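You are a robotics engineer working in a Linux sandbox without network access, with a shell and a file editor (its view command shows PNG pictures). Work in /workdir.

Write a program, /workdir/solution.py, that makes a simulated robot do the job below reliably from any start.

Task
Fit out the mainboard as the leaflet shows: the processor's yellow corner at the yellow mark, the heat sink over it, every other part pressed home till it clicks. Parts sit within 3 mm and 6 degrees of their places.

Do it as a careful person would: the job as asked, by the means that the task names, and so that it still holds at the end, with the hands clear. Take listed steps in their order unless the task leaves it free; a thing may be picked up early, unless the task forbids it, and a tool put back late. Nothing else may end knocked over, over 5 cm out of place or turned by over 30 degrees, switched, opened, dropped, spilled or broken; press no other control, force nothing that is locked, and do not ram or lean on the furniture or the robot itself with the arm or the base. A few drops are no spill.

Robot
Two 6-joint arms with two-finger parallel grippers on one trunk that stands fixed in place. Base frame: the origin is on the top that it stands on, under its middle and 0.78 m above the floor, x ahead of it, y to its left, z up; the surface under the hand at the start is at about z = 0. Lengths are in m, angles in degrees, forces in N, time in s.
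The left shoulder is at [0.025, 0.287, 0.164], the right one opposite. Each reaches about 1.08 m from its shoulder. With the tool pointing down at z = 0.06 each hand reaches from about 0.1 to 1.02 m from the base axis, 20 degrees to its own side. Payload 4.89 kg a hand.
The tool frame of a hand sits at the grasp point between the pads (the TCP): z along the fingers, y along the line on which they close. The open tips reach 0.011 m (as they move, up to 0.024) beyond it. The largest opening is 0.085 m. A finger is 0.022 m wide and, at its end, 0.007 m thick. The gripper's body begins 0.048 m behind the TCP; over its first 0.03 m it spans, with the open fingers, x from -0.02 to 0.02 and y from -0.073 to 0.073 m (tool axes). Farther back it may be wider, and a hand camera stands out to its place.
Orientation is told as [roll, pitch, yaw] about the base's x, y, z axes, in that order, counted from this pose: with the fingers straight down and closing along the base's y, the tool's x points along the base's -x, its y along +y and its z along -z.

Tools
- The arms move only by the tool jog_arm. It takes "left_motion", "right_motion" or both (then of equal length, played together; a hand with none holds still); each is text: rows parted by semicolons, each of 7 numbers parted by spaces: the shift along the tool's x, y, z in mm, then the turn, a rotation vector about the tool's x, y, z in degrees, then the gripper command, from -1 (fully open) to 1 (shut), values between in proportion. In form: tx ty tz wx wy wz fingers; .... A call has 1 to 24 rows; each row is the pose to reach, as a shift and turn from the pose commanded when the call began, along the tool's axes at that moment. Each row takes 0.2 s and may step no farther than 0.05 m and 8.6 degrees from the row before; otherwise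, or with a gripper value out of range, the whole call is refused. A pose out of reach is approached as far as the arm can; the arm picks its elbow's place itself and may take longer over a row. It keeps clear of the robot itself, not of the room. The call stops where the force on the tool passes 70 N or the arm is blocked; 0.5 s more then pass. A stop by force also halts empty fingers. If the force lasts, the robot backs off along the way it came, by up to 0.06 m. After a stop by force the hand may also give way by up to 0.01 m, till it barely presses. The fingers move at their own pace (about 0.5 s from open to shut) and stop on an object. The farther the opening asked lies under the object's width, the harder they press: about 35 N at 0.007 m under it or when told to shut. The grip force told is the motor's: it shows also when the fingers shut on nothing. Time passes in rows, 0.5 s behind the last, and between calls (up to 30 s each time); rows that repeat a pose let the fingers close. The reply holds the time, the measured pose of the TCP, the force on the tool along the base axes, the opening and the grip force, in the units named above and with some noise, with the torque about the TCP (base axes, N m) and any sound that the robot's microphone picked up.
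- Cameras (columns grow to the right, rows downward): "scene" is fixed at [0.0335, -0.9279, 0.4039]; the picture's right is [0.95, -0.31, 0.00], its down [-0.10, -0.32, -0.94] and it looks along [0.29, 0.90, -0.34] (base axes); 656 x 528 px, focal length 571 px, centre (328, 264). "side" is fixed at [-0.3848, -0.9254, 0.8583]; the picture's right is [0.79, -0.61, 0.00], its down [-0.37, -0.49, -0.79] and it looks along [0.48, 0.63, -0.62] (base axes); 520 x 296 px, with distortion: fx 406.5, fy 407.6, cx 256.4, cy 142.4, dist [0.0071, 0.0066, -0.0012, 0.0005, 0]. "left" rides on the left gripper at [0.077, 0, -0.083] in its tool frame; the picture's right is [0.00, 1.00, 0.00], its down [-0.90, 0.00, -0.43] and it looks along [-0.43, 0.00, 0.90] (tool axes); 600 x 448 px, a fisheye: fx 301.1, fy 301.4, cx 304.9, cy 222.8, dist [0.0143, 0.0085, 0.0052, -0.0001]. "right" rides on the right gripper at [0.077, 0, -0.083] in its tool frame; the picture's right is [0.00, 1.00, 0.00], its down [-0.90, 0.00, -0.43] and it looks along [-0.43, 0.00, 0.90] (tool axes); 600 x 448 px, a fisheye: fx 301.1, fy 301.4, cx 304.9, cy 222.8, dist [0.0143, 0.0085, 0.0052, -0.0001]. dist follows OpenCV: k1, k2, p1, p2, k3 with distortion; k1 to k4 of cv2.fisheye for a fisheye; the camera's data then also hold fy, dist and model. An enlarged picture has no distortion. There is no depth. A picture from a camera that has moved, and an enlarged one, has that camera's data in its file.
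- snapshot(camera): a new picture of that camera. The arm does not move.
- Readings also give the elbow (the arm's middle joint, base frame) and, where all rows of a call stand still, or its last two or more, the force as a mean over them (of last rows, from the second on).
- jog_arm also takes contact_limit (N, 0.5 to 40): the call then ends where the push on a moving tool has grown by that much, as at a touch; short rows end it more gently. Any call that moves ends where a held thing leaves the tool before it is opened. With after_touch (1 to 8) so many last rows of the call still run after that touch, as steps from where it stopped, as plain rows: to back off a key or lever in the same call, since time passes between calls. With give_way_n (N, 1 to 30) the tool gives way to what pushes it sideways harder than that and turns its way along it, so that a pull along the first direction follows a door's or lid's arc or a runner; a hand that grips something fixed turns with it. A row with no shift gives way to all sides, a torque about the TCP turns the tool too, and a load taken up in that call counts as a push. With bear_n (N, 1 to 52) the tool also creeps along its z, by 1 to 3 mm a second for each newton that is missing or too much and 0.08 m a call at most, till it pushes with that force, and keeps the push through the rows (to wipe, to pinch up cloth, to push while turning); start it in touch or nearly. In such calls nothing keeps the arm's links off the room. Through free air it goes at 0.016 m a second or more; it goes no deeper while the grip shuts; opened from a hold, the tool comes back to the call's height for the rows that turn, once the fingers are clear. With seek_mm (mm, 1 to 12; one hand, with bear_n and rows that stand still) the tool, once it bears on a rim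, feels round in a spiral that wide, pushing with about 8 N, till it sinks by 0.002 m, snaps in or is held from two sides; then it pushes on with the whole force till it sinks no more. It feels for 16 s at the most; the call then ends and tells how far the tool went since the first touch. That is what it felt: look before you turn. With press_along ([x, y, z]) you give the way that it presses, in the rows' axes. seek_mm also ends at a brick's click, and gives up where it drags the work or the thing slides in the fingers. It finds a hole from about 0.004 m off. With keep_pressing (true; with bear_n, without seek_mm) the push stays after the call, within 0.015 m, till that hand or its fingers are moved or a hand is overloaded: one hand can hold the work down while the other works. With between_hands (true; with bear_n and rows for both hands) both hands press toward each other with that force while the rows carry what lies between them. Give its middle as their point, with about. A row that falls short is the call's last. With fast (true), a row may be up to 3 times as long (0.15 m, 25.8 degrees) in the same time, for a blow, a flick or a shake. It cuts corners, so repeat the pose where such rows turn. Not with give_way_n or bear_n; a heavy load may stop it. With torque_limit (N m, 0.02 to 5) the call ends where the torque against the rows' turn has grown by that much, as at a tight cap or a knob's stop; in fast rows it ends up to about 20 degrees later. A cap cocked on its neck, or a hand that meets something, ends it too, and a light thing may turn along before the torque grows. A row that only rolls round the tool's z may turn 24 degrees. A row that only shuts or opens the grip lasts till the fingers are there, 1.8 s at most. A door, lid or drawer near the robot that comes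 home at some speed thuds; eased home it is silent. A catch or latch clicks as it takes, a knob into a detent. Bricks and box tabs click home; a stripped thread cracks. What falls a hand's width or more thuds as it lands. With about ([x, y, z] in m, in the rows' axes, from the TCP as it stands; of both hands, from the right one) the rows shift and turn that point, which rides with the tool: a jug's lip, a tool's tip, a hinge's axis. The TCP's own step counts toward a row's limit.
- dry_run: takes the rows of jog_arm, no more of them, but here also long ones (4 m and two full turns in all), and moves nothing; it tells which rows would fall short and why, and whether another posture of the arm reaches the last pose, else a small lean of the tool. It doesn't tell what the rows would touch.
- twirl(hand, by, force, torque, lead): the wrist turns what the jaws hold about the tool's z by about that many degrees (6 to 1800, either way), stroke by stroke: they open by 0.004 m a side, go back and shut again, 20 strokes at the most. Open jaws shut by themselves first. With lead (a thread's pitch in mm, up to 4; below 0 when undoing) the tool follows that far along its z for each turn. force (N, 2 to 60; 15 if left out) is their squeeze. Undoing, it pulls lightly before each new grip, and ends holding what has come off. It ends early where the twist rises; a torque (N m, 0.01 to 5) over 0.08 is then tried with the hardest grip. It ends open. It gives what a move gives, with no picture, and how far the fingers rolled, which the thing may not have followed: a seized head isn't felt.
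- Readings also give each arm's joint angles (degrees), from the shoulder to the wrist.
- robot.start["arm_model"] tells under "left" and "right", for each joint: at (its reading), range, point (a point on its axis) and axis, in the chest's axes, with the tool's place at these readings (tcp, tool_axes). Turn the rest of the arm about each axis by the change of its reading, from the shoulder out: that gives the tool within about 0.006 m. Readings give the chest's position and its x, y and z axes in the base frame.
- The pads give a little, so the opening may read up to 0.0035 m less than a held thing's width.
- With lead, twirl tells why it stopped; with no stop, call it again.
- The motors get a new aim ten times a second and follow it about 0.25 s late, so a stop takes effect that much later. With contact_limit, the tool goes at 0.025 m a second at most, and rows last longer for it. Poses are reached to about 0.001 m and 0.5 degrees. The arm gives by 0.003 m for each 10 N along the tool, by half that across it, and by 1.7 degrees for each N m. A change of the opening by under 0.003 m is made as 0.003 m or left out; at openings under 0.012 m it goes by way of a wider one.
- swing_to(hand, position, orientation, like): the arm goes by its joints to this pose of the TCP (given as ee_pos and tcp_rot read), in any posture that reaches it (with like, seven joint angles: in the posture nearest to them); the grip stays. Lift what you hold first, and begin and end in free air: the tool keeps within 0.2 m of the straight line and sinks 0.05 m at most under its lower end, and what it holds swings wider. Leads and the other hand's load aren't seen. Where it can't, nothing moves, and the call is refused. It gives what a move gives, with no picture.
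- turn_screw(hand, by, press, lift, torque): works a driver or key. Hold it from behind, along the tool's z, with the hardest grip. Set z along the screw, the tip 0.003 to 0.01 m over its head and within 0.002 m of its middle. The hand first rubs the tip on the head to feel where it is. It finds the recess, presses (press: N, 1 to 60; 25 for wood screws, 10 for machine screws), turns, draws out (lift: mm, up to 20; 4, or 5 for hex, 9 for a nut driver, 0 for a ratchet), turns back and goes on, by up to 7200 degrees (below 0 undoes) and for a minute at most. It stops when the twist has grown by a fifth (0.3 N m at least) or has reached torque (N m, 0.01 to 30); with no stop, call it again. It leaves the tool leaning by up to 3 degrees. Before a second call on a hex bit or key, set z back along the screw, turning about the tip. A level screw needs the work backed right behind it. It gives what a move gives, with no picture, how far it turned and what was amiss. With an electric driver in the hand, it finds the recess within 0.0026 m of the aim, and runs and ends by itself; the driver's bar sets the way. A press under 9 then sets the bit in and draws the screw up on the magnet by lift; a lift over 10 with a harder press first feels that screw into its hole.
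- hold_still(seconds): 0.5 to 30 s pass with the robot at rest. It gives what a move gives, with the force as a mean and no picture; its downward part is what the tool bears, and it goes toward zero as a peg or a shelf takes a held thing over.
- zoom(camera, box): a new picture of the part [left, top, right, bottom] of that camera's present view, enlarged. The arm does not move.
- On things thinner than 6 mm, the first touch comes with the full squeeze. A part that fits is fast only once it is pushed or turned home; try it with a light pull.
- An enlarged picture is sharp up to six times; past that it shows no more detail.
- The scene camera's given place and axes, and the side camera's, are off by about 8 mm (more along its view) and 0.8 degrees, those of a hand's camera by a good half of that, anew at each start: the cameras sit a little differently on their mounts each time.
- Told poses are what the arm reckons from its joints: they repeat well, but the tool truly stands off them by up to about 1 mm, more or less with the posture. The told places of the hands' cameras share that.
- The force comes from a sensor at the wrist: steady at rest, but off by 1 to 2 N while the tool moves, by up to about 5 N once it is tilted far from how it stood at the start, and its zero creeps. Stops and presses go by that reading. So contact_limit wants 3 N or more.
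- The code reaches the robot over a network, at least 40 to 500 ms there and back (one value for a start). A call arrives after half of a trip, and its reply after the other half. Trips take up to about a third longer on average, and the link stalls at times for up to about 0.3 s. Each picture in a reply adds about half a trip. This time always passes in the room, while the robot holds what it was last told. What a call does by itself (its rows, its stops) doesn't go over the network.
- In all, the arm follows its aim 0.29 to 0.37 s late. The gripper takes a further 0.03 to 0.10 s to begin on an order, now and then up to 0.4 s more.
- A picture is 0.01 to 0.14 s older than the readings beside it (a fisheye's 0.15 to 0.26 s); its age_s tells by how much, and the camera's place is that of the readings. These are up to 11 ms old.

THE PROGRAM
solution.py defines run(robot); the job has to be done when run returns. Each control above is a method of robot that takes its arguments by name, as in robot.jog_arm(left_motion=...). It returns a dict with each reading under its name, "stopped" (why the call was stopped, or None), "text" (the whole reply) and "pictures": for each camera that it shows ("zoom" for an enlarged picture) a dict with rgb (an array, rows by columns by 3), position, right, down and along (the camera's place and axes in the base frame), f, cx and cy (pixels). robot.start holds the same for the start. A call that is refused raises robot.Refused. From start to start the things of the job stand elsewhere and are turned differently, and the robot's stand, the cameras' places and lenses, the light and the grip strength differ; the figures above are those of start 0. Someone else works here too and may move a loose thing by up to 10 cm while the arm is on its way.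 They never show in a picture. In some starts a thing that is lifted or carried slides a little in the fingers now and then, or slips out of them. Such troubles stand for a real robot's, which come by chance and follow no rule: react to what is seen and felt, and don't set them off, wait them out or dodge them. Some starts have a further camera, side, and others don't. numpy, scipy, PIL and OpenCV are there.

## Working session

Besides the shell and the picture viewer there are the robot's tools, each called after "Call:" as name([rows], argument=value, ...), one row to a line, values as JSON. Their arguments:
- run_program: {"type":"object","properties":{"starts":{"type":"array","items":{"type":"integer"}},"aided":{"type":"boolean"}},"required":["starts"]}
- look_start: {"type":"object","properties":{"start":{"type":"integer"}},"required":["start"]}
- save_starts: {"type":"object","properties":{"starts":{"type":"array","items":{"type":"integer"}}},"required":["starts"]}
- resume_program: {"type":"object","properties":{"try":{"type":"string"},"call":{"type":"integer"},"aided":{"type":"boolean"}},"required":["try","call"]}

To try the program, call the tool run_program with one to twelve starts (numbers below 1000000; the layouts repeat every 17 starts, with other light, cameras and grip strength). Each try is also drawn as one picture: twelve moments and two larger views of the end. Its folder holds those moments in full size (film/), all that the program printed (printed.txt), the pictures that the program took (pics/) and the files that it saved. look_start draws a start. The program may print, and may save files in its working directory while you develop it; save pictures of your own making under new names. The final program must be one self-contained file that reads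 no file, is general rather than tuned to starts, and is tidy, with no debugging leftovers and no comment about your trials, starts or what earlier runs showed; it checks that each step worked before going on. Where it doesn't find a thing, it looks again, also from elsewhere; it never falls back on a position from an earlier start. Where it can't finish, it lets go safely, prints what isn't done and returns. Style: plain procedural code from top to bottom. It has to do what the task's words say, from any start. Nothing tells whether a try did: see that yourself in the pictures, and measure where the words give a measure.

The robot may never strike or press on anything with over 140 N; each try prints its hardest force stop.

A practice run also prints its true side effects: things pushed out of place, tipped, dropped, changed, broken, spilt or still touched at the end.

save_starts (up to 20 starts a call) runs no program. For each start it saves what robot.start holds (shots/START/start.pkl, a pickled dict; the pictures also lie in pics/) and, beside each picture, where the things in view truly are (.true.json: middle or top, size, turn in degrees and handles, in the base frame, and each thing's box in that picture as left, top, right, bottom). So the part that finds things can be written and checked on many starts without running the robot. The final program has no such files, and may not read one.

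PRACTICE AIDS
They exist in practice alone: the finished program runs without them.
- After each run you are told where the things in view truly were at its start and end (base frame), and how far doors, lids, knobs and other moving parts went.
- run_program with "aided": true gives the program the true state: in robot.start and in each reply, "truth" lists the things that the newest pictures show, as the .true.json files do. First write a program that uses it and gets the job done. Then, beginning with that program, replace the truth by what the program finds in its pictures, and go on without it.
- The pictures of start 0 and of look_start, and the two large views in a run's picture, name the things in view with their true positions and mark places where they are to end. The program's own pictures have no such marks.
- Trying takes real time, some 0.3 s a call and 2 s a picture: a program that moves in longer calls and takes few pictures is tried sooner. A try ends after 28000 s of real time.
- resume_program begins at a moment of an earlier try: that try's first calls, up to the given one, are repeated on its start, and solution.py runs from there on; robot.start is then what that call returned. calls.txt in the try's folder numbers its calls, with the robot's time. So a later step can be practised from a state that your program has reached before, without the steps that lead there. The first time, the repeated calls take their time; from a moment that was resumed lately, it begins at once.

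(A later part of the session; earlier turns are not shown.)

```bash
cd /workdir; ls; ls runs; wc -l src/*.py
```

```text
__pycache__
ba.py
base.py
cal_left_1.npy
cal_right_1.npy
dbg.py
dev.py
e1.py
e2.py
e3.py
e4.py
e5.py
grid.py
m1.py
m2.py
m3.py
meas.py
mk.sh
mock.py
mont.py
pics
runs
s1.py
shots
show.sh
solution.py
src
start0
sweep.py
t1.py
t2.py
t3.py
v
x_common.py
002_start1
003_start1
004_start1
005_start1
006_start1
007_start1
008_start1
009_start1
010_start1
011_start1
012_start0
012_start1
012_start2
012_start3
  135 src/a_geom.py
  110 src/b_fit.py
  200 src/c_arm.py
  131 src/d_things.py
  131 src/e_move.py
   94 src/f_look.py
  174 src/g_plan.py
  104 src/i_handle.py
 1079 total
```

```bash
cd /workdir; cat src/a_geom.py src/b_fit.py src/c_arm.py
```

```text
"""Fits out the mainboard as its leaflet shows.

Lengths are in mm, angles in degrees, poses are 4 x 4 matrices in the base frame.
"""
import cv2
import numpy as np
from scipy.optimize import least_squares
from scipy.spatial import ConvexHull, cKDTree
from scipy.spatial.transform import Rotation

# ---------------------------------------------------------------- poses

EX, EY, EZ = np.eye(3)


def unit(v):
    v = np.asarray(v, float)
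    return v / (np.linalg.norm(v, axis=-1, keepdims=True) + 1e-12)


def shift(x=0.0, y=0.0, z=0.0):
    pose = np.eye(4)
    pose[:3, 3] = x, y, z
    return pose


def turn(axis, degrees):
    pose = np.eye(4)
    pose[:3, :3] = Rotation.from_rotvec(unit(axis) * degrees, degrees=True).as_matrix()
    return pose


def frame(origin, x_axis, z_axis):
    """The pose with this z axis, and its x axis as near to the given one as can be."""
    z = unit(z_axis)
    x = unit(x_axis - z * (z @ x_axis))
    pose = shift(*origin)
    pose[:3, :3] = np.column_stack([x, np.cross(z, x), z])
    return pose


def inverse(pose):
    back = np.eye(4)
    back[:3, :3] = pose[:3, :3].T
    back[:3, 3] = -pose[:3, :3].T @ pose[:3, 3]
    return back


def apply(pose, points):
    return np.asarray(points, float) @ pose[:3, :3].T + pose[:3, 3]


def from_step(step):
    """The pose for a shift (mm) and a rotation vector (degrees)."""
    pose = shift(*step[:3])
    pose[:3, :3] = Rotation.from_rotvec(step[3:], degrees=True).as_matrix()
    return pose


def to_step(pose):
    return np.r_[pose[:3, 3], Rotation.from_matrix(pose[:3, :3]).as_rotvec(degrees=True)]


def angle_between(a, b):
    return np.degrees(np.arccos(np.clip(unit(a) @ unit(b), -1, 1)))


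def heading(v):
    return np.degrees(np.arctan2(v[1], v[0]))


def wrapped(degrees, period=360.0):
    return (degrees + period / 2) % period - period / 2


# ---------------------------------------------------------------- shapes made of convex pieces


def box(x0, x1, y0, y1, z0, z1):
    return np.array([[x, y, z] for x in (x0, x1) for y in (y0, y1) for z in (z0, z1)], float)


def block(x, y, length, width, z0, z1):
    return box(x - length / 2, x + length / 2, y - width / 2, y + width / 2, z0, z1)


def cone(r0, r1, z0, z1, x=0.0, y=0.0, sides=24):
    a = np.arange(sides) * 2 * np.pi / sides
    return np.vstack([np.c_[x + r * np.cos(a), y + r * np.sin(a), np.full(sides, z)] for r, z in ((r0, z0), (r1, z1))])


def prism(outline, z0, z1):
    return np.array([[x, y, z] for x, y in outline for z in (z0, z1)], float)


def make_shape(pieces, spacing=1.0):
    """Lists each convex piece's planes, and points along its edges with the normals of the two faces there."""
    corners = np.vstack(pieces)
    planes, rows, first = [], [], 0
    for number, piece in enumerate(pieces):
        hull = ConvexHull(piece)
        planes.append(np.unique(hull.equations.round(5), axis=0))
        for a, neighbours in enumerate(hull.neighbors):
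            for k, b in enumerate(neighbours):
                n1, n2 = hull.equations[a, :3], hull.equations[b, :3]
                if b > a and n1 @ n2 < 0.9999:
                    i, j = np.delete(hull.simplices[a], k)
                    count = max(1, round(np.linalg.norm(piece[i] - piece[j]) / spacing))
                    rows += [[first + i, first + j, (n + 0.5) / count, number, *n1, *n2] for n in range(count)]
        first += len(piece)
    rows = np.array(rows)
    ends, share = rows[:, :2].astype(int), rows[:, 2:3]
    start, stop = corners[ends[:, 0]], corners[ends[:, 1]]
    return dict(pieces=pieces, corners=corners, planes=planes, ends=ends, share=share, piece=rows[:, 3].astype(int),
                points=start + share * (stop - start), along=unit(stop - start), n1=rows[:, 4:7], n2=rows[:, 7:10])


def entry_depth(planes, origins, rays):
    """How far along each ray it enters a convex piece; infinite where it misses."""
    slope = rays @ planes[:, :3].T
    height = origins @ planes[:, :3].T + planes[:, 3]
    t = -height / np.where(np.abs(slope) < 1e-9, 1e-9, slope)
    enter = np.where(slope < 0, t, -np.inf).max(axis=1)
    leave = np.where(slope > -1e-9, t, np.inf).min(axis=1)
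    return np.where((enter < leave) & (leave > 0), enter, np.inf)


def hidden(shape, pose, points, eye):
    """Which of these points the shape hides from the eye."""
    back = inverse(pose)
    points, eye = apply(back, points), apply(back, eye)
    blocked = np.zeros(len(points), bool)
    for planes in shape["planes"]:
        blocked |= entry_depth(planes, points, eye - points) < 1
    return blocked


# ---------------------------------------------------------------- pictures and fitting shapes to them


def project(view, points):
    q = apply(inverse(view["pose"]), points)
    flat = q[..., :2] / np.maximum(q[..., 2:], 1e-6)
    if "dist" in view:
        r = np.hypot(q[..., 0], q[..., 1])[..., None] + 1e-9
        theta = np.arctan2(r, q[..., 2:])
        flat = q[..., :2] / r * theta * np.polyval([*view["dist"][::-1], 1], theta ** 2)
    return flat * view["f"] + view["centre"]


def rays(view, pixels):
    """Directions, in the base frame, of the rays through these pixels of an enlarged picture."""
    flat = (np.asarray(pixels, float) - view["centre"]) / view["f"]
    return unit(np.concatenate([flat, np.ones(flat.shape[:-1] + (1,))], axis=-1)) @ view["pose"][:3, :3].T


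def on_level(view, pixels, z):
    eye, ray = view["pose"][:3, 3], rays(view, pixels)
    return eye + ray * (z - eye[2]) / ray[..., 2:]


def in_picture(view, pixels, margin=3):
    rows, columns = view["rgb"].shape[:2]
    return (pixels >= margin).all(axis=-1) & (pixels[..., 0] < columns - margin) & (pixels[..., 1] < rows - margin)


def sample(image, pixels):
    grid = pixels.reshape(pixels.shape[0], -1, 2).astype(np.float32)
    values = cv2.remap(image, grid, None, cv2.INTER_LINEAR, borderMode=cv2.BORDER_REPLICATE)
    return values.reshape(pixels.shape[:-1] + image.shape[2:])


def edge_image(view):
    """The picture on a scale on which edges between dark faces count too."""
    if "edges" not in view:
        view["edges"] = np.sqrt(cv2.GaussianBlur(view["rgb"].astype(np.float32), (0, 0), 0.9) + 8)
    return view["edges"]


def visible_edges(shape, pose, view):
    """Numbers of the shape's edge points that this picture shows."""
    eye = view["pose"][:3, 3]
    to_eye = unit(apply(inverse(pose), eye) - shape["points"])
    facing1, facing2 = (np.sum(shape[n] * to_eye, axis=1) for n in ("n1", "n2"))
    crease = (np.sum(shape["n1"] * shape["n2"], axis=1) < 0.8) & (facing1 > 0) & (facing2 > 0)
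    chosen = np.flatnonzero((crease | (facing1 * facing2 < 0)) & (np.abs(np.sum(shape["along"] * to_eye, axis=1)) < 0.97))
    chosen = chosen[in_picture(view, project(view, apply(pose, shape["points"][chosen])))]
    lifted = apply(pose, shape["points"][chosen] + 0.06 * unit(shape["n1"] + shape["n2"])[chosen])
    return chosen[~(hidden(shape, pose, lifted, eye) | behind(view["covers"], lifted, eye))]


def match_edges(shape, pose, view, chosen, reach):
    """Looks across each edge point, as far as reach, for the picture's edge.

    Gives the normal of the plane through the eye and the edge found, and how clear that edge is (0 to 1).
    """
    points = apply(pose, shape["points"][chosen])
    at = project(view, points)
    along = unit(project(view, points + 0.1 * shape["along"][chosen] @ pose[:3, :3].T) - at)
    across = np.c_[-along[:, 1], along[:, 0]]
    span = max(2.5, reach * view["f"] / np.median(np.linalg.norm(points - view["pose"][:3, 3], axis=1)))
    offsets = np.arange(-np.ceil(span) - 2, np.ceil(span) + 3)
    line = at[:, None] + offsets[:, None] * across[:, None]
    profile = sum(sample(edge_image(view), line + s * along[:, None]) for s in (-2, 0, 2)) / 3
    slope = np.linalg.norm(profile[:, 2:] - profile[:, :-2], axis=2) / 2
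    before, middle, after = slope[:, :-2], slope[:, 1:-1], slope[:, 2:]
    clear = np.where((middle >= before) & (middle > after), middle ** 2 / (middle ** 2 + 0.2 ** 2), 0)
    best = np.argmax(clear * np.exp(-(offsets[2:-2] / span) ** 2), axis=1)
    before, middle, after, clear = (a[np.arange(len(best)), best] for a in (before, middle, after, clear))
    fraction = np.clip((before - after) / (2 * (before - 2 * middle + after) - 1e-9), -0.5, 0.5)
    found = at + (offsets[2:-2][best] + fraction)[:, None] * across
    return unit(np.cross(rays(view, found), rays(view, found + along))), clear


def fit_edges(shape, pose, views, slack, reaches=(2.0, 1.2, 0.7, 0.5), axes=None):
    """Moves the shape till its edges lie on the pictures' edges.

    slack tells how far it may well be off: three shifts and three turns about the given axes (else its own).
    Gives the pose, and the share of its edges that the pictures bear out.
    """
    axes = pose if axes is None else axes
    moved, score = np.zeros(6), 0.0
    stiffness = np.diag(1 / np.maximum(np.array(slack, float), 1e-3) ** 2)
    for reach in reaches:
        seen = []
        for view in views:
            chosen = visible_edges(shape, pose, view)
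            if len(chosen) > 3:
                seen.append((chosen, *match_edges(shape, pose, view, chosen, reach),
                             np.tile(view["pose"][:3, 3], (len(chosen), 1))))
        if not seen:
            return pose, 0.0
        chosen, normals, clear, eyes = (np.concatenate(column) for column in zip(*seen))
        for _ in range(5):
            points = apply(pose, shape["points"][chosen])
            miss = np.sum(normals * (points - eyes), axis=1)
            weight = clear / (1 + (miss / (0.4 * reach)) ** 2) ** 2 * 300 * len(seen) / len(miss)
            local = normals @ axes[:3, :3]
            slopes = np.c_[local, np.radians(np.cross(apply(inverse(axes), points), local))]
            step = -np.linalg.solve(slopes.T @ (slopes * weight[:, None]) + stiffness,
                                    slopes.T @ (weight * miss) + stiffness @ moved)
            pose = axes @ from_step(step) @ inverse(axes) @ pose
            moved += step
        score = np.mean(clear * np.exp(-(miss / 0.35) ** 2))
    return pose, score


# ---------------------------------------------------------------- solids, to keep things clear of each other
# A solid is a box, rounded out by a radius, in one row: middle, three axes, half sizes, radius.


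def solid(x0, x1, y0, y1, z0, z1, radius=0.0):
    low, high = np.array([x0, y0, z0], float), np.array([x1, y1, z1], float)
    return np.r_[(low + high) / 2, np.eye(3).ravel(), np.abs(high - low) / 2, radius]


def post(x, y, length, width, top, foot=0.0):
    return solid(x - length / 2, x + length / 2, y - width / 2, y + width / 2, foot, top)


def rod(a, b, radius):
    axes = frame(a, np.array([0.6, 0.7, 0.4]), b - a)[:3, :3].T
    return np.r_[(a + b) / 2, axes.ravel(), 0, 0, np.linalg.norm(b - a) / 2, radius]


def carried(pose, solids):
    solids = np.array(solids, float).reshape(-1, 16)
    solids[:, :3] = apply(pose, solids[:, :3])
    solids[:, 3:12] = (solids[:, 3:12].reshape(-1, 3, 3) @ pose[:3, :3].T).reshape(-1, 9)
    return solids


def gap(first, second, enough=30.0):
    """The least distance between two sets of solids (rather too small than too large), up to enough."""
    reach1, reach2 = (np.einsum("nij,ni->nj", np.abs(s[:, 3:12].reshape(-1, 3, 3)), s[:, 12:15]) + s[:, 15:]
                      for s in (first, second))
    apart = second[None, :, :3] - first[:, None, :3]
    i, j = np.nonzero((np.abs(apart) - reach1[:, None] - reach2[None] < enough).all(axis=2))
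    if len(i) == 0:
        return enough
    a, b, apart = first[i], second[j], apart[i, j]
    axes_a, axes_b = a[:, 3:12].reshape(-1, 3, 3), b[:, 3:12].reshape(-1, 3, 3)
    own = np.concatenate([axes_a, axes_b], axis=1)
    lines = np.concatenate([own, np.cross(axes_a[:, :, None], axes_b[:, None]).reshape(-1, 9, 3), apart[:, None],
                            apart[:, None] - own * (own @ apart[:, :, None])], axis=1)
    lines = unit(lines + 1e-7)
    widths = np.abs(lines @ own.transpose(0, 2, 1)) @ np.c_[a[:, 12:15], b[:, 12:15]][:, :, None]
    spaces = (np.abs(lines @ apart[:, :, None]) - widths)[:, :, 0].max(axis=1) - a[:, 15] - b[:, 15]
    return min(enough, spaces.min())


def behind(solids, points, eye):
    """Which of these points the solids hide from the eye."""
    if len(solids) == 0 or len(points) == 0:
        return np.zeros(len(points), bool)
    sight = rod(eye, points.mean(axis=0), np.linalg.norm(points - points.mean(axis=0), axis=1).max())
    nearest = np.clip((solids[:, :3] - sight[:3]) @ sight[9:12], -sight[14], sight[14])[:, None] * sight[9:12] + sight[:3]
    solids = solids[np.linalg.norm(solids[:, :3] - nearest, axis=1) < np.linalg.norm(solids[:, 12:], axis=1) * 1.5 + sight[15]]
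    axes, half = solids[:, 3:12].reshape(-1, 3, 3), np.maximum(solids[:, 12:15] + 0.85 * solids[:, 15:] - 0.4, 0)
    origin = np.einsum("nij,nj->ni", axes, eye - solids[:, :3])
    way = ((points - eye) @ axes.reshape(-1, 3).T).reshape(len(points), -1, 3) + 1e-9
    middle, spread = -origin / way, half / np.abs(way)
    enter, leave = (middle - spread).max(axis=2), (middle + spread).min(axis=2)
    return ((enter < leave) & (enter > 0) & (enter < 1)).any(axis=1)


# ---------------------------------------------------------------- the arms

HANDS = ("right", "left")
OTHER = dict(left="right", right="left")
MIRROR = dict(right=np.eye(4), left=np.diag([1.0, -1, 1, 1]))
SHOULDER = np.array([60.0, -420, 164])  # of the right arm; the left one is its mirror image
UPPER_ARM, FOREARM, WRIST_OFFSET, WRIST, TOOL_LENGTH = 426.2, 392.0, 134.0, 100.0, 242.1
JOINT_RANGE = np.array([[-165, 165], [-90, 107], [12, 158], [-60, 265], [22, 158], [-173, 173]])
DOWN = turn(EY, 180)
WIDEST = 85.0


def joints_for(hand, tool):
    """The joint angles for this pose of the tool, or None where it is out of reach."""
    tool = MIRROR[hand] @ tool
    x, z = tool[:3, 0], tool[:3, 2]
    wrist = tool[:3, 3] - TOOL_LENGTH * z - SHOULDER
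    radius = np.hypot(wrist[0], wrist[1])
    if radius < WRIST_OFFSET + 25:
        return None
    q1 = np.arctan2(wrist[1], wrist[0]) - np.arcsin(WRIST_OFFSET / radius)
    out, side = np.array([np.cos(q1), np.sin(q1), 0]), np.array([-np.sin(q1), np.cos(q1), 0])
    back = unit(np.cross(side, z))
    ahead, up = (wrist + WRIST * back) @ out, (wrist + WRIST * back)[2]
    bend = (ahead ** 2 + up ** 2 - UPPER_ARM ** 2 - FOREARM ** 2) / (2 * UPPER_ARM * FOREARM)
    if abs(bend) > 1:
        return None
    q3 = np.arccos(bend)
    q2 = np.arctan2(ahead, up) - np.arctan2(FOREARM * np.sin(q3), UPPER_ARM + FOREARM * bend)
    q = np.degrees([q1, q2, q3, q2 + q3 + np.arctan2(-back[2], -back @ out), np.arccos(np.clip(side @ z, -1, 1)),
                    np.arctan2(np.cross(back, x) @ z, back @ x)])
    q[0] = wrapped(q[0])
    return q if (q > JOINT_RANGE[:, 0]).all() and (q < JOINT_RANGE[:, 1]).all() else None


def arm_at(hand, q):
    """The tool's pose at these joint angles, and the links as solids, from the shoulder outward."""
    q1, q2, q3, q4, q5, q6 = np.radians(q)
    out, side = np.array([np.cos(q1), np.sin(q1), 0]), np.array([-np.sin(q1), np.cos(q1), 0])
    elbow = SHOULDER + UPPER_ARM * (np.sin(q2) * out + np.cos(q2) * EZ)
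    joint = elbow + FOREARM * (np.sin(q2 + q3) * out + np.cos(q2 + q3) * EZ)
    back = -np.cos(q4 - q2 - q3) * out - np.sin(q4 - q2 - q3) * EZ
    wrist = joint + WRIST_OFFSET * side - WRIST * back
    z = np.cos(q5) * side + np.sin(q5) * np.cross(back, side)
    x = np.cos(q6) * back + np.sin(q6) * np.cross(z, back)
    flip = np.diag(MIRROR[hand])[:3]
    links = [(SHOULDER, SHOULDER + 160 * side, 62), (SHOULDER + 138 * side, elbow + 138 * side, 52),
             (elbow, elbow + 160 * side, 62), (elbow, joint, 45),
             (joint - 15 * side, joint + WRIST_OFFSET * side, 44), (wrist + 125 * back, wrist, 44),
             (wrist - 25 * z, wrist + 70 * z, 44)]
    return (frame(flip * (wrist + TOOL_LENGTH * z), flip * x, flip * z),
            np.array([rod(flip * a, flip * b, radius) for a, b, radius in links]))


def tip_ahead(opening):
    """How far the finger tips reach beyond the TCP."""
    return np.sqrt(57.15 ** 2 - (opening / 2 - 6) ** 2) - 33.15


def finger_solids(narrow, wide):
    """The room that the fingers take, in the tool's frame, while they go from one opening to the other."""
    inner, outer, tip, root = narrow / 2, wide / 2, tip_ahead(narrow), tip_ahead(wide) - 37
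    return np.array([solid(-half, half, side * inner, side * (outer + thick), back, front) for side in (-1, 1)
                     for half, thick, back, front in ((11, 6.5, root, tip), (7.3, 13, root, tip - 5),
                                                      (17, 31, root - 20, tip - 37))])


HAND_BODY = np.array([solid(-21, 21, -70, 70, -78, -34), solid(-28, 28, -50, 50, -135, -85, 10),
                      solid(-56, -35, -25, 25, -120, -82), solid(38, 92, -20, 20, -122, -84, 4)])
FOOT = np.array([rod(SHOULDER * [1, s, 0], SHOULDER * [1, s, z], radius)
                 for s in (-1, 1) for z, radius in ((0.05, 78), (1.1, 63))])

# ---------------------------------------------------------------- talking to the robot

now = {}  # the robot, its newest reply, and what is known of it
commanded = {}  # by hand: the pose last commanded, and how many readings bear it out
opening_asked = dict(left=WIDEST, right=WIDEST)
held = dict(left=None, right=None)  # a thing's name, and its pose in the tool's frame


def tool_of(hand):
    pose = shift(*np.array(now["reply"][hand + "_ee_pos"]) * 1000)
    pose[:3, :3] = Rotation.from_euler("xyz", now["reply"][hand + "_tcp_rot"], degrees=True).as_matrix()
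    return pose @ DOWN


def joints_of(hand):
    return np.delete(np.array(now["reply"][hand + "_joint angles"], float), 2)


def opening_of(hand):
    return now["reply"][hand + "_width"] * 1000


def jog(hand, poses, opening=None, **options):
    """Leads the tool through these poses, a row each. Gives why it was stopped, or None.

    Rows count from the commanded pose. That isn't told, so it is reckoned along and drawn toward the readings.
    """
    if opening is not None:
        opening_asked[hand] = opening
    grip = np.clip(1 - 2 * opening_asked[hand] / WIDEST, -1, 1)
    while poses:
        aim, readings = commanded.get(hand, (tool_of(hand), 1))
        steps = [to_step(inverse(aim) @ pose) for pose in poses[:24]]
        steps = steps[:next((n for n, step in enumerate(steps) if np.linalg.norm(step[3:]) > 160), 24)]
        rows = "; ".join(" ".join(f"{number:.3f}" for number in [*step, grip]) for step in steps)
        now["reply"] = now["robot"].jog_arm(**{hand + "_motion": rows}, **options)
        aim = poses[len(steps) - 1]
        if now["reply"]["stopped"] or "bear_n" in options or np.abs(to_step(inverse(aim) @ tool_of(hand))).max() > 2:
            commanded[hand] = tool_of(hand), 1
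        elif np.abs(steps).max() > 1:
            commanded[hand] = between(aim, tool_of(hand), 1 / (readings + 1)), min(readings + 1, 4)
        if now["reply"]["stopped"]:
            return now["reply"]["stopped"]
        poses = poses[len(steps):]
    return None


def aim_of(hand):
    return commanded.get(hand, (tool_of(hand), 1))[0]


def between(start, goal, share):
    return start @ from_step(to_step(inverse(start) @ goal) * share)


def line(start, goal, stride=40.0):
    step = to_step(inverse(start) @ goal)
    count = int(max(np.linalg.norm(step[:3]) / stride, np.linalg.norm(step[3:]) / 7)) + 1
    return [between(start, goal, (n + 1) / count) for n in range(count)]


def slide(hand, goal, stride=20.0, **options):
    return jog(hand, line(aim_of(hand), goal, stride), **options)


def set_fingers(hand, opening):
    return jog(hand, [aim_of(hand)], opening)
```

```bash
cd /workdir; cat src/d_things.py src/e_move.py src/f_look.py
```

```text
# ---------------------------------------------------------------- what the things look like
# A part's frame has its origin in the middle of what it rests on when it is fitted, and z up.
# The board's frame has its origin on the bench under the processor's socket, x toward the regulators' seats.

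QUARTERS = [turn(EZ, 90 * n) for n in range(4)]
HALVES = QUARTERS[::2]
CORNERS = [(x, y) for x in (-1, 1) for y in (-1, 1)]


def moved(pose, pieces):
    return [apply(pose, piece) for piece in pieces]


def finned(length, width, height, count):
    return [block(0, 0, length, width, 0, 2.4)] + [block(0, y, length, 1.5, 2.4, height)
                                                   for y in np.linspace(0.75 - width / 2, width / 2 - 0.75, count)]


def well(x, y, length, width, foot, top, wall, chamfer=1.5):
    """Four walls round a hole, with a chamfer at its mouth."""
    a, b = length / 2, width / 2
    cut = [(0, foot), (0, top), (wall - chamfer, top), (wall, top - chamfer), (wall, foot)]
    return ([np.array([[x + u, y + s * (b - v), z] for u in (-a, a) for v, z in cut]) for s in (-1, 1)]
            + [np.array([[x + s * (a - v), y + u, z] for u in (wall - b, b - wall) for v, z in cut]) for s in (-1, 1)])


def corner_guides(x, y, length, width, foot, top, leg, wall):
    return [box(x + u * length / 2, x + u * (length / 2 - p), y + v * width / 2, y + v * (width / 2 - q), foot, top)
            for u, v in CORNERS for p, q in ((leg, wall), (wall, leg))]


def bounds(pieces):
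    return [solid(*np.c_[piece.min(axis=0), piece.max(axis=0)].ravel()) for piece in pieces]


def kind(pieces, solids=None, **more):
    shape = make_shape(pieces, max(0.8, np.ptp(np.vstack(pieces), axis=0).max() / 90))
    low, high = shape["corners"].min(axis=0), shape["corners"].max(axis=0)
    return dict(shape=shape, solids=np.array(bounds(pieces) if solids is None else solids), middle=(low + high) / 2,
                size=high - low, radius=np.linalg.norm(high - low) / 2, **more)


def card_kind(tab, rear, front, top):
    pieces = [box(-0.8, 0.8, -tab / 2, tab / 2, 0, 9), box(-0.8, 0.8, rear, front, 9, top),
              box(-15, 2.6, front, front + 2, 5, top + 12)]
    return kind(pieces, bounds(pieces + [box(-12, 0, rear + 4, front, 13, top - 10)]), front=front, top=top)


MEMORY_ROWS = (-66, -88, 66, 88)
CAPACITORS = [(-57, y) for y in range(-42, 43, 12)] + [(-140, -50), (-140, 10), (-120, 20), (-120, 30)]
CELL_CLIPS = [piece for n in range(4) for piece in
              moved(shift(-129, -26) @ turn(EZ, 45 + 90 * n), [box(10.4, 13.2, -2.5, 2.5, 12, 20)])]
SEAT_GUIDES = (corner_guides(0, 0, 44.2, 44.2, 17, 20, 10, 2.5) + corner_guides(-115, -80, 39, 39, 12, 18, 7, 2)
               + corner_guides(65, -26, 19.1, 47.1, 12, 18, 7, 2) + corner_guides(65, 26, 19.1, 47.1, 12, 18, 7, 2))
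BOARD_FITTINGS = ([block(0, 0, 44.2, 44.2, 12, 16.8), block(-115, -80, 31, 30, 12, 14)]
                  + [block(65, y, 11, 38, 12, 14) for y in (-26, 26)]
                  + [block(-78, y, 6, 7, 12, 24) for y in MEMORY_ROWS]
                  + [cone(2.5, 2.5, 12, 32, 0, y, 12) for y in (-40, 40)] + [cone(8.5, 8.5, 12, 17, -129, -26)])
BOARD_WELLS = ([(40 * u, 40 * v, 10, 10, 12, 21.4, 2.65) for u, v in CORNERS] + [(-91, -46, 11.6, 11.6, 12, 19, 3.05)]
               + [(-5, y, 139.6, 7.7, 12, 21, 2.8) for y in MEMORY_ROWS]
               + [(-95, 47, 8.2, 91, 12, 22, 3), (-135, 72, 8.2, 41, 12, 22, 3)])
TRAY_SOCKETS = [(100, y) for y in (5, -31, -67, -103, -139)]
HOLDER_WELLS = [(19, -8.5, 8.2, 91, 8, 17, 3), (-19, 5.5, 8.2, 41, 8, 17, 3)]
RACK_WELLS = [(0, y, 139.6, 7.7, 8, 16, 2.8) for y in (-40.5, -13.5, 13.5, 40.5)]
TRAY_WELLS = [(x, y, 10.6, 10.6, 8, 17, 2.9) for x, y in TRAY_SOCKETS]


def fixture_kind(pieces, wells, more_solids=()):
    return kind(pieces + [piece for row in wells for piece in well(*row)],
                bounds(pieces) + [post(*row[:4], row[5]) for row in wells] + list(more_solids))


KINDS = {
    "processor": kind([block(0, 0, 37.5, 37.5, 0, 1.2), block(0, 0, 36.4, 29, 1.2, 4.4),
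                       prism([(-17.5, 13.5), (-6, 13.5), (-17.5, 2)], 4.4, 4.5)]),
    "regulator heat sink": kind(finned(14, 42, 24, 11), [post(0, 0, 14, 42, 24)]),
    "chipset heat sink": kind(finned(34, 34, 18, 9), [post(0, 0, 34, 34, 18)]),
    "beeper": kind([cone(7, 7, 0, 12), cone(2.4, 2.4, -4.5, 0), cone(1.6, 2.4, -5.5, -4.5)]),
    "coin cell": kind([cone(10, 10, 0, 3.2)]),
    "memory stick": kind([block(0, 0, 133, 1.3, 0, 9), box(-66.5, -46.5, -2.6, 2.6, 9, 35.6),
                          box(-46.5, 66.5, -2.6, 2.6, 9, 35.6)]),
    "round heat sink": kind([prism([(u * p, v * q) for u, v in CORNERS for p, q in ((48, 43), (46.5, 46.5), (43, 48))], 0, 3),
                             block(0, 0, 55.8, 55.8, 27, 30), cone(12, 12, 30, 30.1)]
                            + corner_guides(0, 0, 55.8, 55.8, 30, 35, 12, 2.4)
                            + [cone(2.9, 2.9, 3, 3.05, x, y, 12) for x in (-40, 0, 40) for y in (-40, 40)],
                            [post(0, 0, 96, 96, 3), post(0, 0, 55.8, 55.8, 30)]
                            + bounds(corner_guides(0, 0, 55.8, 55.8, 30, 35, 12, 2.4))),
    "push pin": kind([cone(7, 7, 10, 23.2), cone(7, 6.2, 23.2, 24), cone(5.5, 7, 8, 10), cone(5.5, 5.5, 0, 8),
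                      cone(2, 2, -7, 0), cone(1.1, 2, -8.5, -7)],
                     [post(0, 0, 14, 14, 24), post(0, 0, 4, 4, 0, -8.5)]),
    "fan": kind([block(0, 0, 50, 50, 0, 15), cone(23, 23, 15, 15.05), cone(9, 9, 15, 15.1)], [post(0, 0, 50, 50, 15)]),
    "blue card": card_kind(84, -68, 78.3, 58),
    "yellow card": card_kind(34, -36, 53, 54),
    "board": fixture_kind(BOARD_FITTINGS + SEAT_GUIDES + CELL_CLIPS
                          + [block(0, 0, 34, 34, 16.8, 17), cone(4, 4, 17, 17.1, -129, -26, 12),
                             prism([(-34, 34), (-18, 34), (-34, 18)], 12, 12.8)], BOARD_WELLS,
                          [solid(-161, 91, -138, 141, 0, 12), solid(-64, 73, 108, 132, 0, 38),
                           solid(-66, -12, -115, -104, 0, 27), *[post(x, y, 7, 7, 22) for x, y in CAPACITORS],
                           *[post(-5, y, 140, 7, 21) for y in (-99, -77, 77, 99)],
                           *[post(x, y, 26, 26, 17) for x in (-144, 74) for y in (-109, 125)]]),
    "tray": fixture_kind([box(-30, 120, -165, 30, 0, 8), block(0, 0, 24, 24, 8, 15), block(0, -58, 12, 12, 8, 15)], TRAY_WELLS),
    "rack": fixture_kind([block(0, 0, 156, 112, 0, 8)], RACK_WELLS),
    "holder": fixture_kind([block(0, 0, 79, 171, 0, 8)], HOLDER_WELLS),
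    "leaflet": kind([apply(turn(EY, 30), box(0, 2, -200, 200, 0, 320))],
                    [*carried(turn(EY, 30), solid(0, 30, -200, 200, 0, 320)), solid(20, 200, -200, 200, 0, 60)]),
}
ROOM = np.array([solid(-150, 1200, -1500, 1200, -50, 0), solid(-45, 45, -45, 45, 0, 130),
                 solid(800, 1500, -1500, 1200, 0, 700), solid(150, 800, -1500, -610, 0, 130), *FOOT])

things = {}  # by name: kind, pose, and whether it is fitted


def solids_of(name):
    return carried(things[name]["pose"], KINDS[things[name]["kind"]]["solids"])


def middle_of(name):
    return apply(things[name]["pose"], KINDS[things[name]["kind"]]["middle"])


def arm_solids(hand):
    tool = tool_of(hand)
    return np.vstack([arm_at(hand, joints_of(hand))[1], carried(tool, HAND_BODY), carried(tool, finger_solids(0, WIDEST))])


def standing_about(but=()):
    """The solids of the room and of all things that aren't in a hand."""
    but = [*but, *(load[0] for load in held.values() if load)]
    return np.vstack([ROOM] + [solids_of(name) for name in things if name not in but])


# ---------------------------------------------------------------- getting about

LOW_THINGS = np.array([solid(-150, 1200, -1500, 1200, -50, 30)])  # where things may lie that haven't been seen
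ASIDE, BEHIND = np.array([-60, -18, 95, 77, 90]), np.array([-162, 5, 65, 70, 90])  # postures of a waiting arm


def arm_room(hand, tool, around):
    """By how much the arm and the hand's body keep clear of these solids and of each other; below 0 where they don't."""
    q = joints_for(hand, tool)
    if q is None:
        return -99.0
    links, body = arm_at(hand, q)[1], carried(tool, HAND_BODY)
    return min(gap(body, around) - 5, gap(links[2:], around) - 12, gap(body, links[3:5]) - 5,
               gap(np.vstack([body, links[4:]]), links[:2]) - 10)


def working_end(hand):
    """The fingers and what they hold, as solids in the tool's frame."""
    fingers = finger_solids(*sorted((opening_of(hand), max(opening_of(hand), opening_asked[hand]))))
    if held[hand]:
        return np.vstack([fingers, carried(held[hand][1], KINDS[things[held[hand][0]]["kind"]]["solids"])])
    return fingers


def sweep(hand, start, goal, straight):
    """Poses from start to goal along which the joints turn evenly: on a straight line, or round the arm's base."""
    first, last = joints_for(hand, start), joints_for(hand, goal)
    if first is None or last is None:
        return None
    base = apply(MIRROR[hand], SHOULDER)
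    a, b = start[:3, 3] - base, goal[:3, 3] - base
    poses = []
    for share in np.linspace(0, 1, 61):
        pose = arm_at(hand, first + share * (last - first))[0]
        way = a + share * (b - a)
        if not straight:
            way[:2] = (pose[:3, 3] - base)[:2]
        pose[:3, 3] = base + way
        poses.append(pose)
    return poses


def paced(poses, stride):
    """Rows along this path that start and end gently."""
    steps = [to_step(inverse(a) @ b) for a, b in zip(poses, poses[1:])]
    run = np.cumsum([0] + [max(np.linalg.norm(s[:3]) / stride, np.linalg.norm(s[3:]) / 7.5) + 1e-9 for s in steps])
    marks = np.linspace(0, run[-1], int(run[-1]) + 2)[1:-1] if run[-1] < 2 else np.linspace(0.5, run[-1] - 0.5, int(run[-1]) + 1)
    places = np.interp(marks, run, np.arange(len(poses)))
    return [between(poses[int(n)], poses[int(n) + 1], n % 1) for n in places] + [poses[-1]]


def path_is_clear(hand, poses, around):
    """The working end may begin and end close to things, but has to keep well clear of them on the way."""
    end = working_end(hand)
    own = np.vstack([around, LOW_THINGS])
    at_ends = [gap(carried(pose, end), own) for pose in (poses[0], poses[-1])]
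    least = min(0.0, *(arm_room(hand, pose, around) - 0.5 for pose in (poses[0], poses[-1])))
    joints = [joints_for(hand, pose) for pose in poses]
    if any(q is None for q in joints) or np.abs(np.diff(joints, axis=0)).max() > 25:
        return False
    for pose, q in zip(poses, joints):
        if arm_room(hand, pose, around) < least:
            return False
        need = min(12, *(room - 0.5 + 0.3 * np.linalg.norm((pose - at)[:2, 3])
                         for room, at in zip(at_ends, (poses[0], poses[-1]))))
        if gap(carried(pose, end), np.vstack([own, arm_at(hand, q)[1][:2]])) < need:
            return False
    return True


def leg(hand, start, goal, around):
    """Rows from one pose up, across and down to another, as low as is safe; None where there is no such way."""
    for height in (0, 70, 100, 140, 190, 260, 340, 420):
        if height == 0 or height > min(start[2, 3], goal[2, 3]):
            up, over = (shift(z=max(0, height - pose[2, 3])) @ pose for pose in (start, goal))
            for straight in (True, False):
                across = sweep(hand, up, over, straight)
                poses = [start, *line(start, up), *across[1:-1], over, *line(over, goal)] if across else None
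                if poses and path_is_clear(hand, [start] + paced(poses, 15), around):
                    return paced(poses, 45)
    return None


def route(hand, goal):
    """Rows that lead the tool to the goal, if need be by way of a posture with the arm drawn in."""
    start, other = aim_of(hand), arm_solids(OTHER[hand])
    other[:, 15] += 0 if is_parked(OTHER[hand], BEHIND) else 35
    around = np.vstack([standing_about(), other])
    if arm_room(hand, goal, around) < -3:
        return None
    rows, last = leg(hand, start, goal, around), joints_for(hand, goal)
    for swing, wrist in ((10, last[5]), (last[0], last[5]), (-30, joints_of(hand)[5]), (35, 0)):
        if rows is None:
            via = arm_at(hand, [swing, -18, 103, 85, 90, wrist])[0]
            first = leg(hand, start, via, around)
            second = first and leg(hand, via, goal, around)
            rows = second and first + second
    return rows


def is_parked(hand, posture):
    return np.abs(joints_of(hand)[:5] - posture).max() < 6


def park(hand, posture):
    """Swings an arm out of the other one's way."""
    if not is_parked(hand, BEHIND) and not is_parked(hand, posture):
        jog(hand, route(hand, arm_at(hand, [*posture, np.clip(joints_of(hand)[5], -90, 90)])[0]) or [])


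def travel(hand, goal):
    """Takes the tool to the goal through free air. Gives why it didn't get there, or None."""
    if now.get("hand") != hand:
        park(OTHER[hand], ASIDE)
        now["hand"] = hand
    rows = route(hand, goal)
    if rows is None:
        park(OTHER[hand], BEHIND)
        rows = route(hand, goal)
    if rows is None:
        return "no way there"
    stopped = jog(hand, rows)
    miss = to_step(inverse(tool_of(hand)) @ goal)
    return stopped or ("fell short" if np.linalg.norm(miss[:3]) > 5 or np.linalg.norm(miss[3:]) > 3 else None)


def all_round(hand, but=()):
    """All that this hand has to keep clear of, when the other arm is as far out of its way as it gets."""
    return np.vstack([standing_about(but), arm_at(OTHER[hand], [*BEHIND, 0])[1]])


# ---------------------------------------------------------------- looking with a hand's camera

CAMERA = frame([77, 0, -83], EY, np.array([-0.4292, 0, 0.9033]))  # in the tool's frame, as drawn
mount = dict(left=np.eye(4), right=np.eye(4))  # how each camera truly sits, in the frame that it is told to have


def told_pose(picture):
    return frame(np.array(picture["position"]) * 1000, np.array(picture["right"]), np.array(picture["along"]))


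def zoom(hand, points):
    """An enlarged picture that takes in these points."""
    lens = now["robot"].start["pictures"][hand]
    wide = dict(pose=tool_of(hand) @ CAMERA @ mount[hand], f=np.array([lens["f"], lens["fy"]]),
                centre=np.array([lens["cx"], lens["cy"]]), dist=list(lens["dist"]))
    pixels, size = project(wide, points), np.array(lens["rgb"].shape[1::-1])
    half = np.clip(np.ptp(pixels, axis=0).max() / 2, 30, size.min() / 2)
    middle = np.clip((pixels.min(axis=0) + pixels.max(axis=0)) / 2, half, size - half)
    picture = now["robot"].zoom(camera=hand, box=[float(n) for n in (*(middle - half), *(middle + half))])["pictures"]["zoom"]
    return dict(rgb=picture["rgb"], pose=told_pose(picture) @ mount[hand], told=told_pose(picture), f=picture["f"], hand=hand, tool=tool_of(hand),
                arms=np.vstack([arm_at(side, joints_of(side))[1] for side in HANDS]),
                centre=np.array([picture["cx"], picture["cy"]]) - 0.5, opening=opening_of(hand), covers=[])


def ball(centre, radius):
    return centre + radius * np.vstack([np.eye(3), -np.eye(3)])


def with_covers(view, name):
    """Notes in the view what may stand in front of this thing."""
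    load = held[view["hand"]]
    own = finger_solids(view["opening"], view["opening"])
    if load and load[0] != name:
        own = np.vstack([own, carried(load[1], KINDS[things[load[0]]["kind"]]["solids"])])
    view["covers"] = np.vstack([standing_about([name])[1:], carried(view["tool"], own)])
    return view


def fit_thing(name, views, slack, reaches=(2.0, 1.2, 0.7, 0.5), axes=None):
    thing = things[name]
    return fit_edges(KINDS[thing["kind"]]["shape"], thing["pose"], [with_covers(view, name) for view in views],
                     slack, reaches, axes)


def aimed_at(centre, distance, slant, azimuth):
    """The tool's pose when its camera looks at this point from there."""
    side = turn(EZ, azimuth)
    toward = (side @ turn(EY, slant))[:3, 2]
    return frame(centre + distance * toward, -side[:3, 1], -toward) @ inverse(CAMERA)


def viewpoint(hand, points, distance, name=None, unlike=()):
    """The nearest pose of the tool from which the camera sees these points, from another side than those given."""
    centre, start = points.mean(axis=0), joints_of(hand)
    around, options = all_round(hand), []
    covers = standing_about([name])[1:]
    for slant in (25, 5, 45):
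        for azimuth in range(0, 360, 20):
            tool = aimed_at(centre, distance, slant, azimuth)
            q, toward = joints_for(hand, tool), apply(tool, CAMERA[:3, 3]) - centre
            if q is not None and all(angle_between(toward, other) > 28 for other in unlike):
                options.append((np.abs(q - start).max() + abs(slant - 25), tool))
    best = (np.inf, None)
    for effort, tool in sorted(options, key=lambda option: option[0]):
        if effort < best[0] and gap(carried(tool, working_end(hand)), around) > 12 and arm_room(hand, tool, around) > 5:
            eye, own = apply(tool, CAMERA[:3, 3]), arm_at(hand, joints_for(hand, tool))[1][:2]
            effort += 300 * behind(np.vstack([covers, own]), points, eye).mean()
            best = min(best, (effort, tool), key=lambda option: option[0])
    return best[1]


def look_round(hand, points, name=None, count=2):
    """Enlarged pictures of these points from several sides."""
    centre = points.mean(axis=0)
    radius = np.linalg.norm(points - centre, axis=1).max()
    views, sides = [], []
    for _ in range(count + 2):
        tools = (viewpoint(hand, points, distance + radius, name, sides) for distance in (155, 220, 320))
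        tool = next((tool for tool in tools if tool is not None), None)
        if tool is None or len(views) == count:
            break
        sides.append(apply(tool, CAMERA[:3, 3]) - centre)
        opening_asked[hand] = WIDEST
        if travel(hand, tool) is None:
            views.append(zoom(hand, ball(centre, 1.15 * radius + 10)))
    return views


def outline_of(name):
    """The corners of the box round a thing, drawn in a little."""
    form = KINDS[things[name]["kind"]]
    return apply(things[name]["pose"], form["middle"] + 0.45 * form["size"] * box(-1, 1, -1, 1, -1, 1))
```

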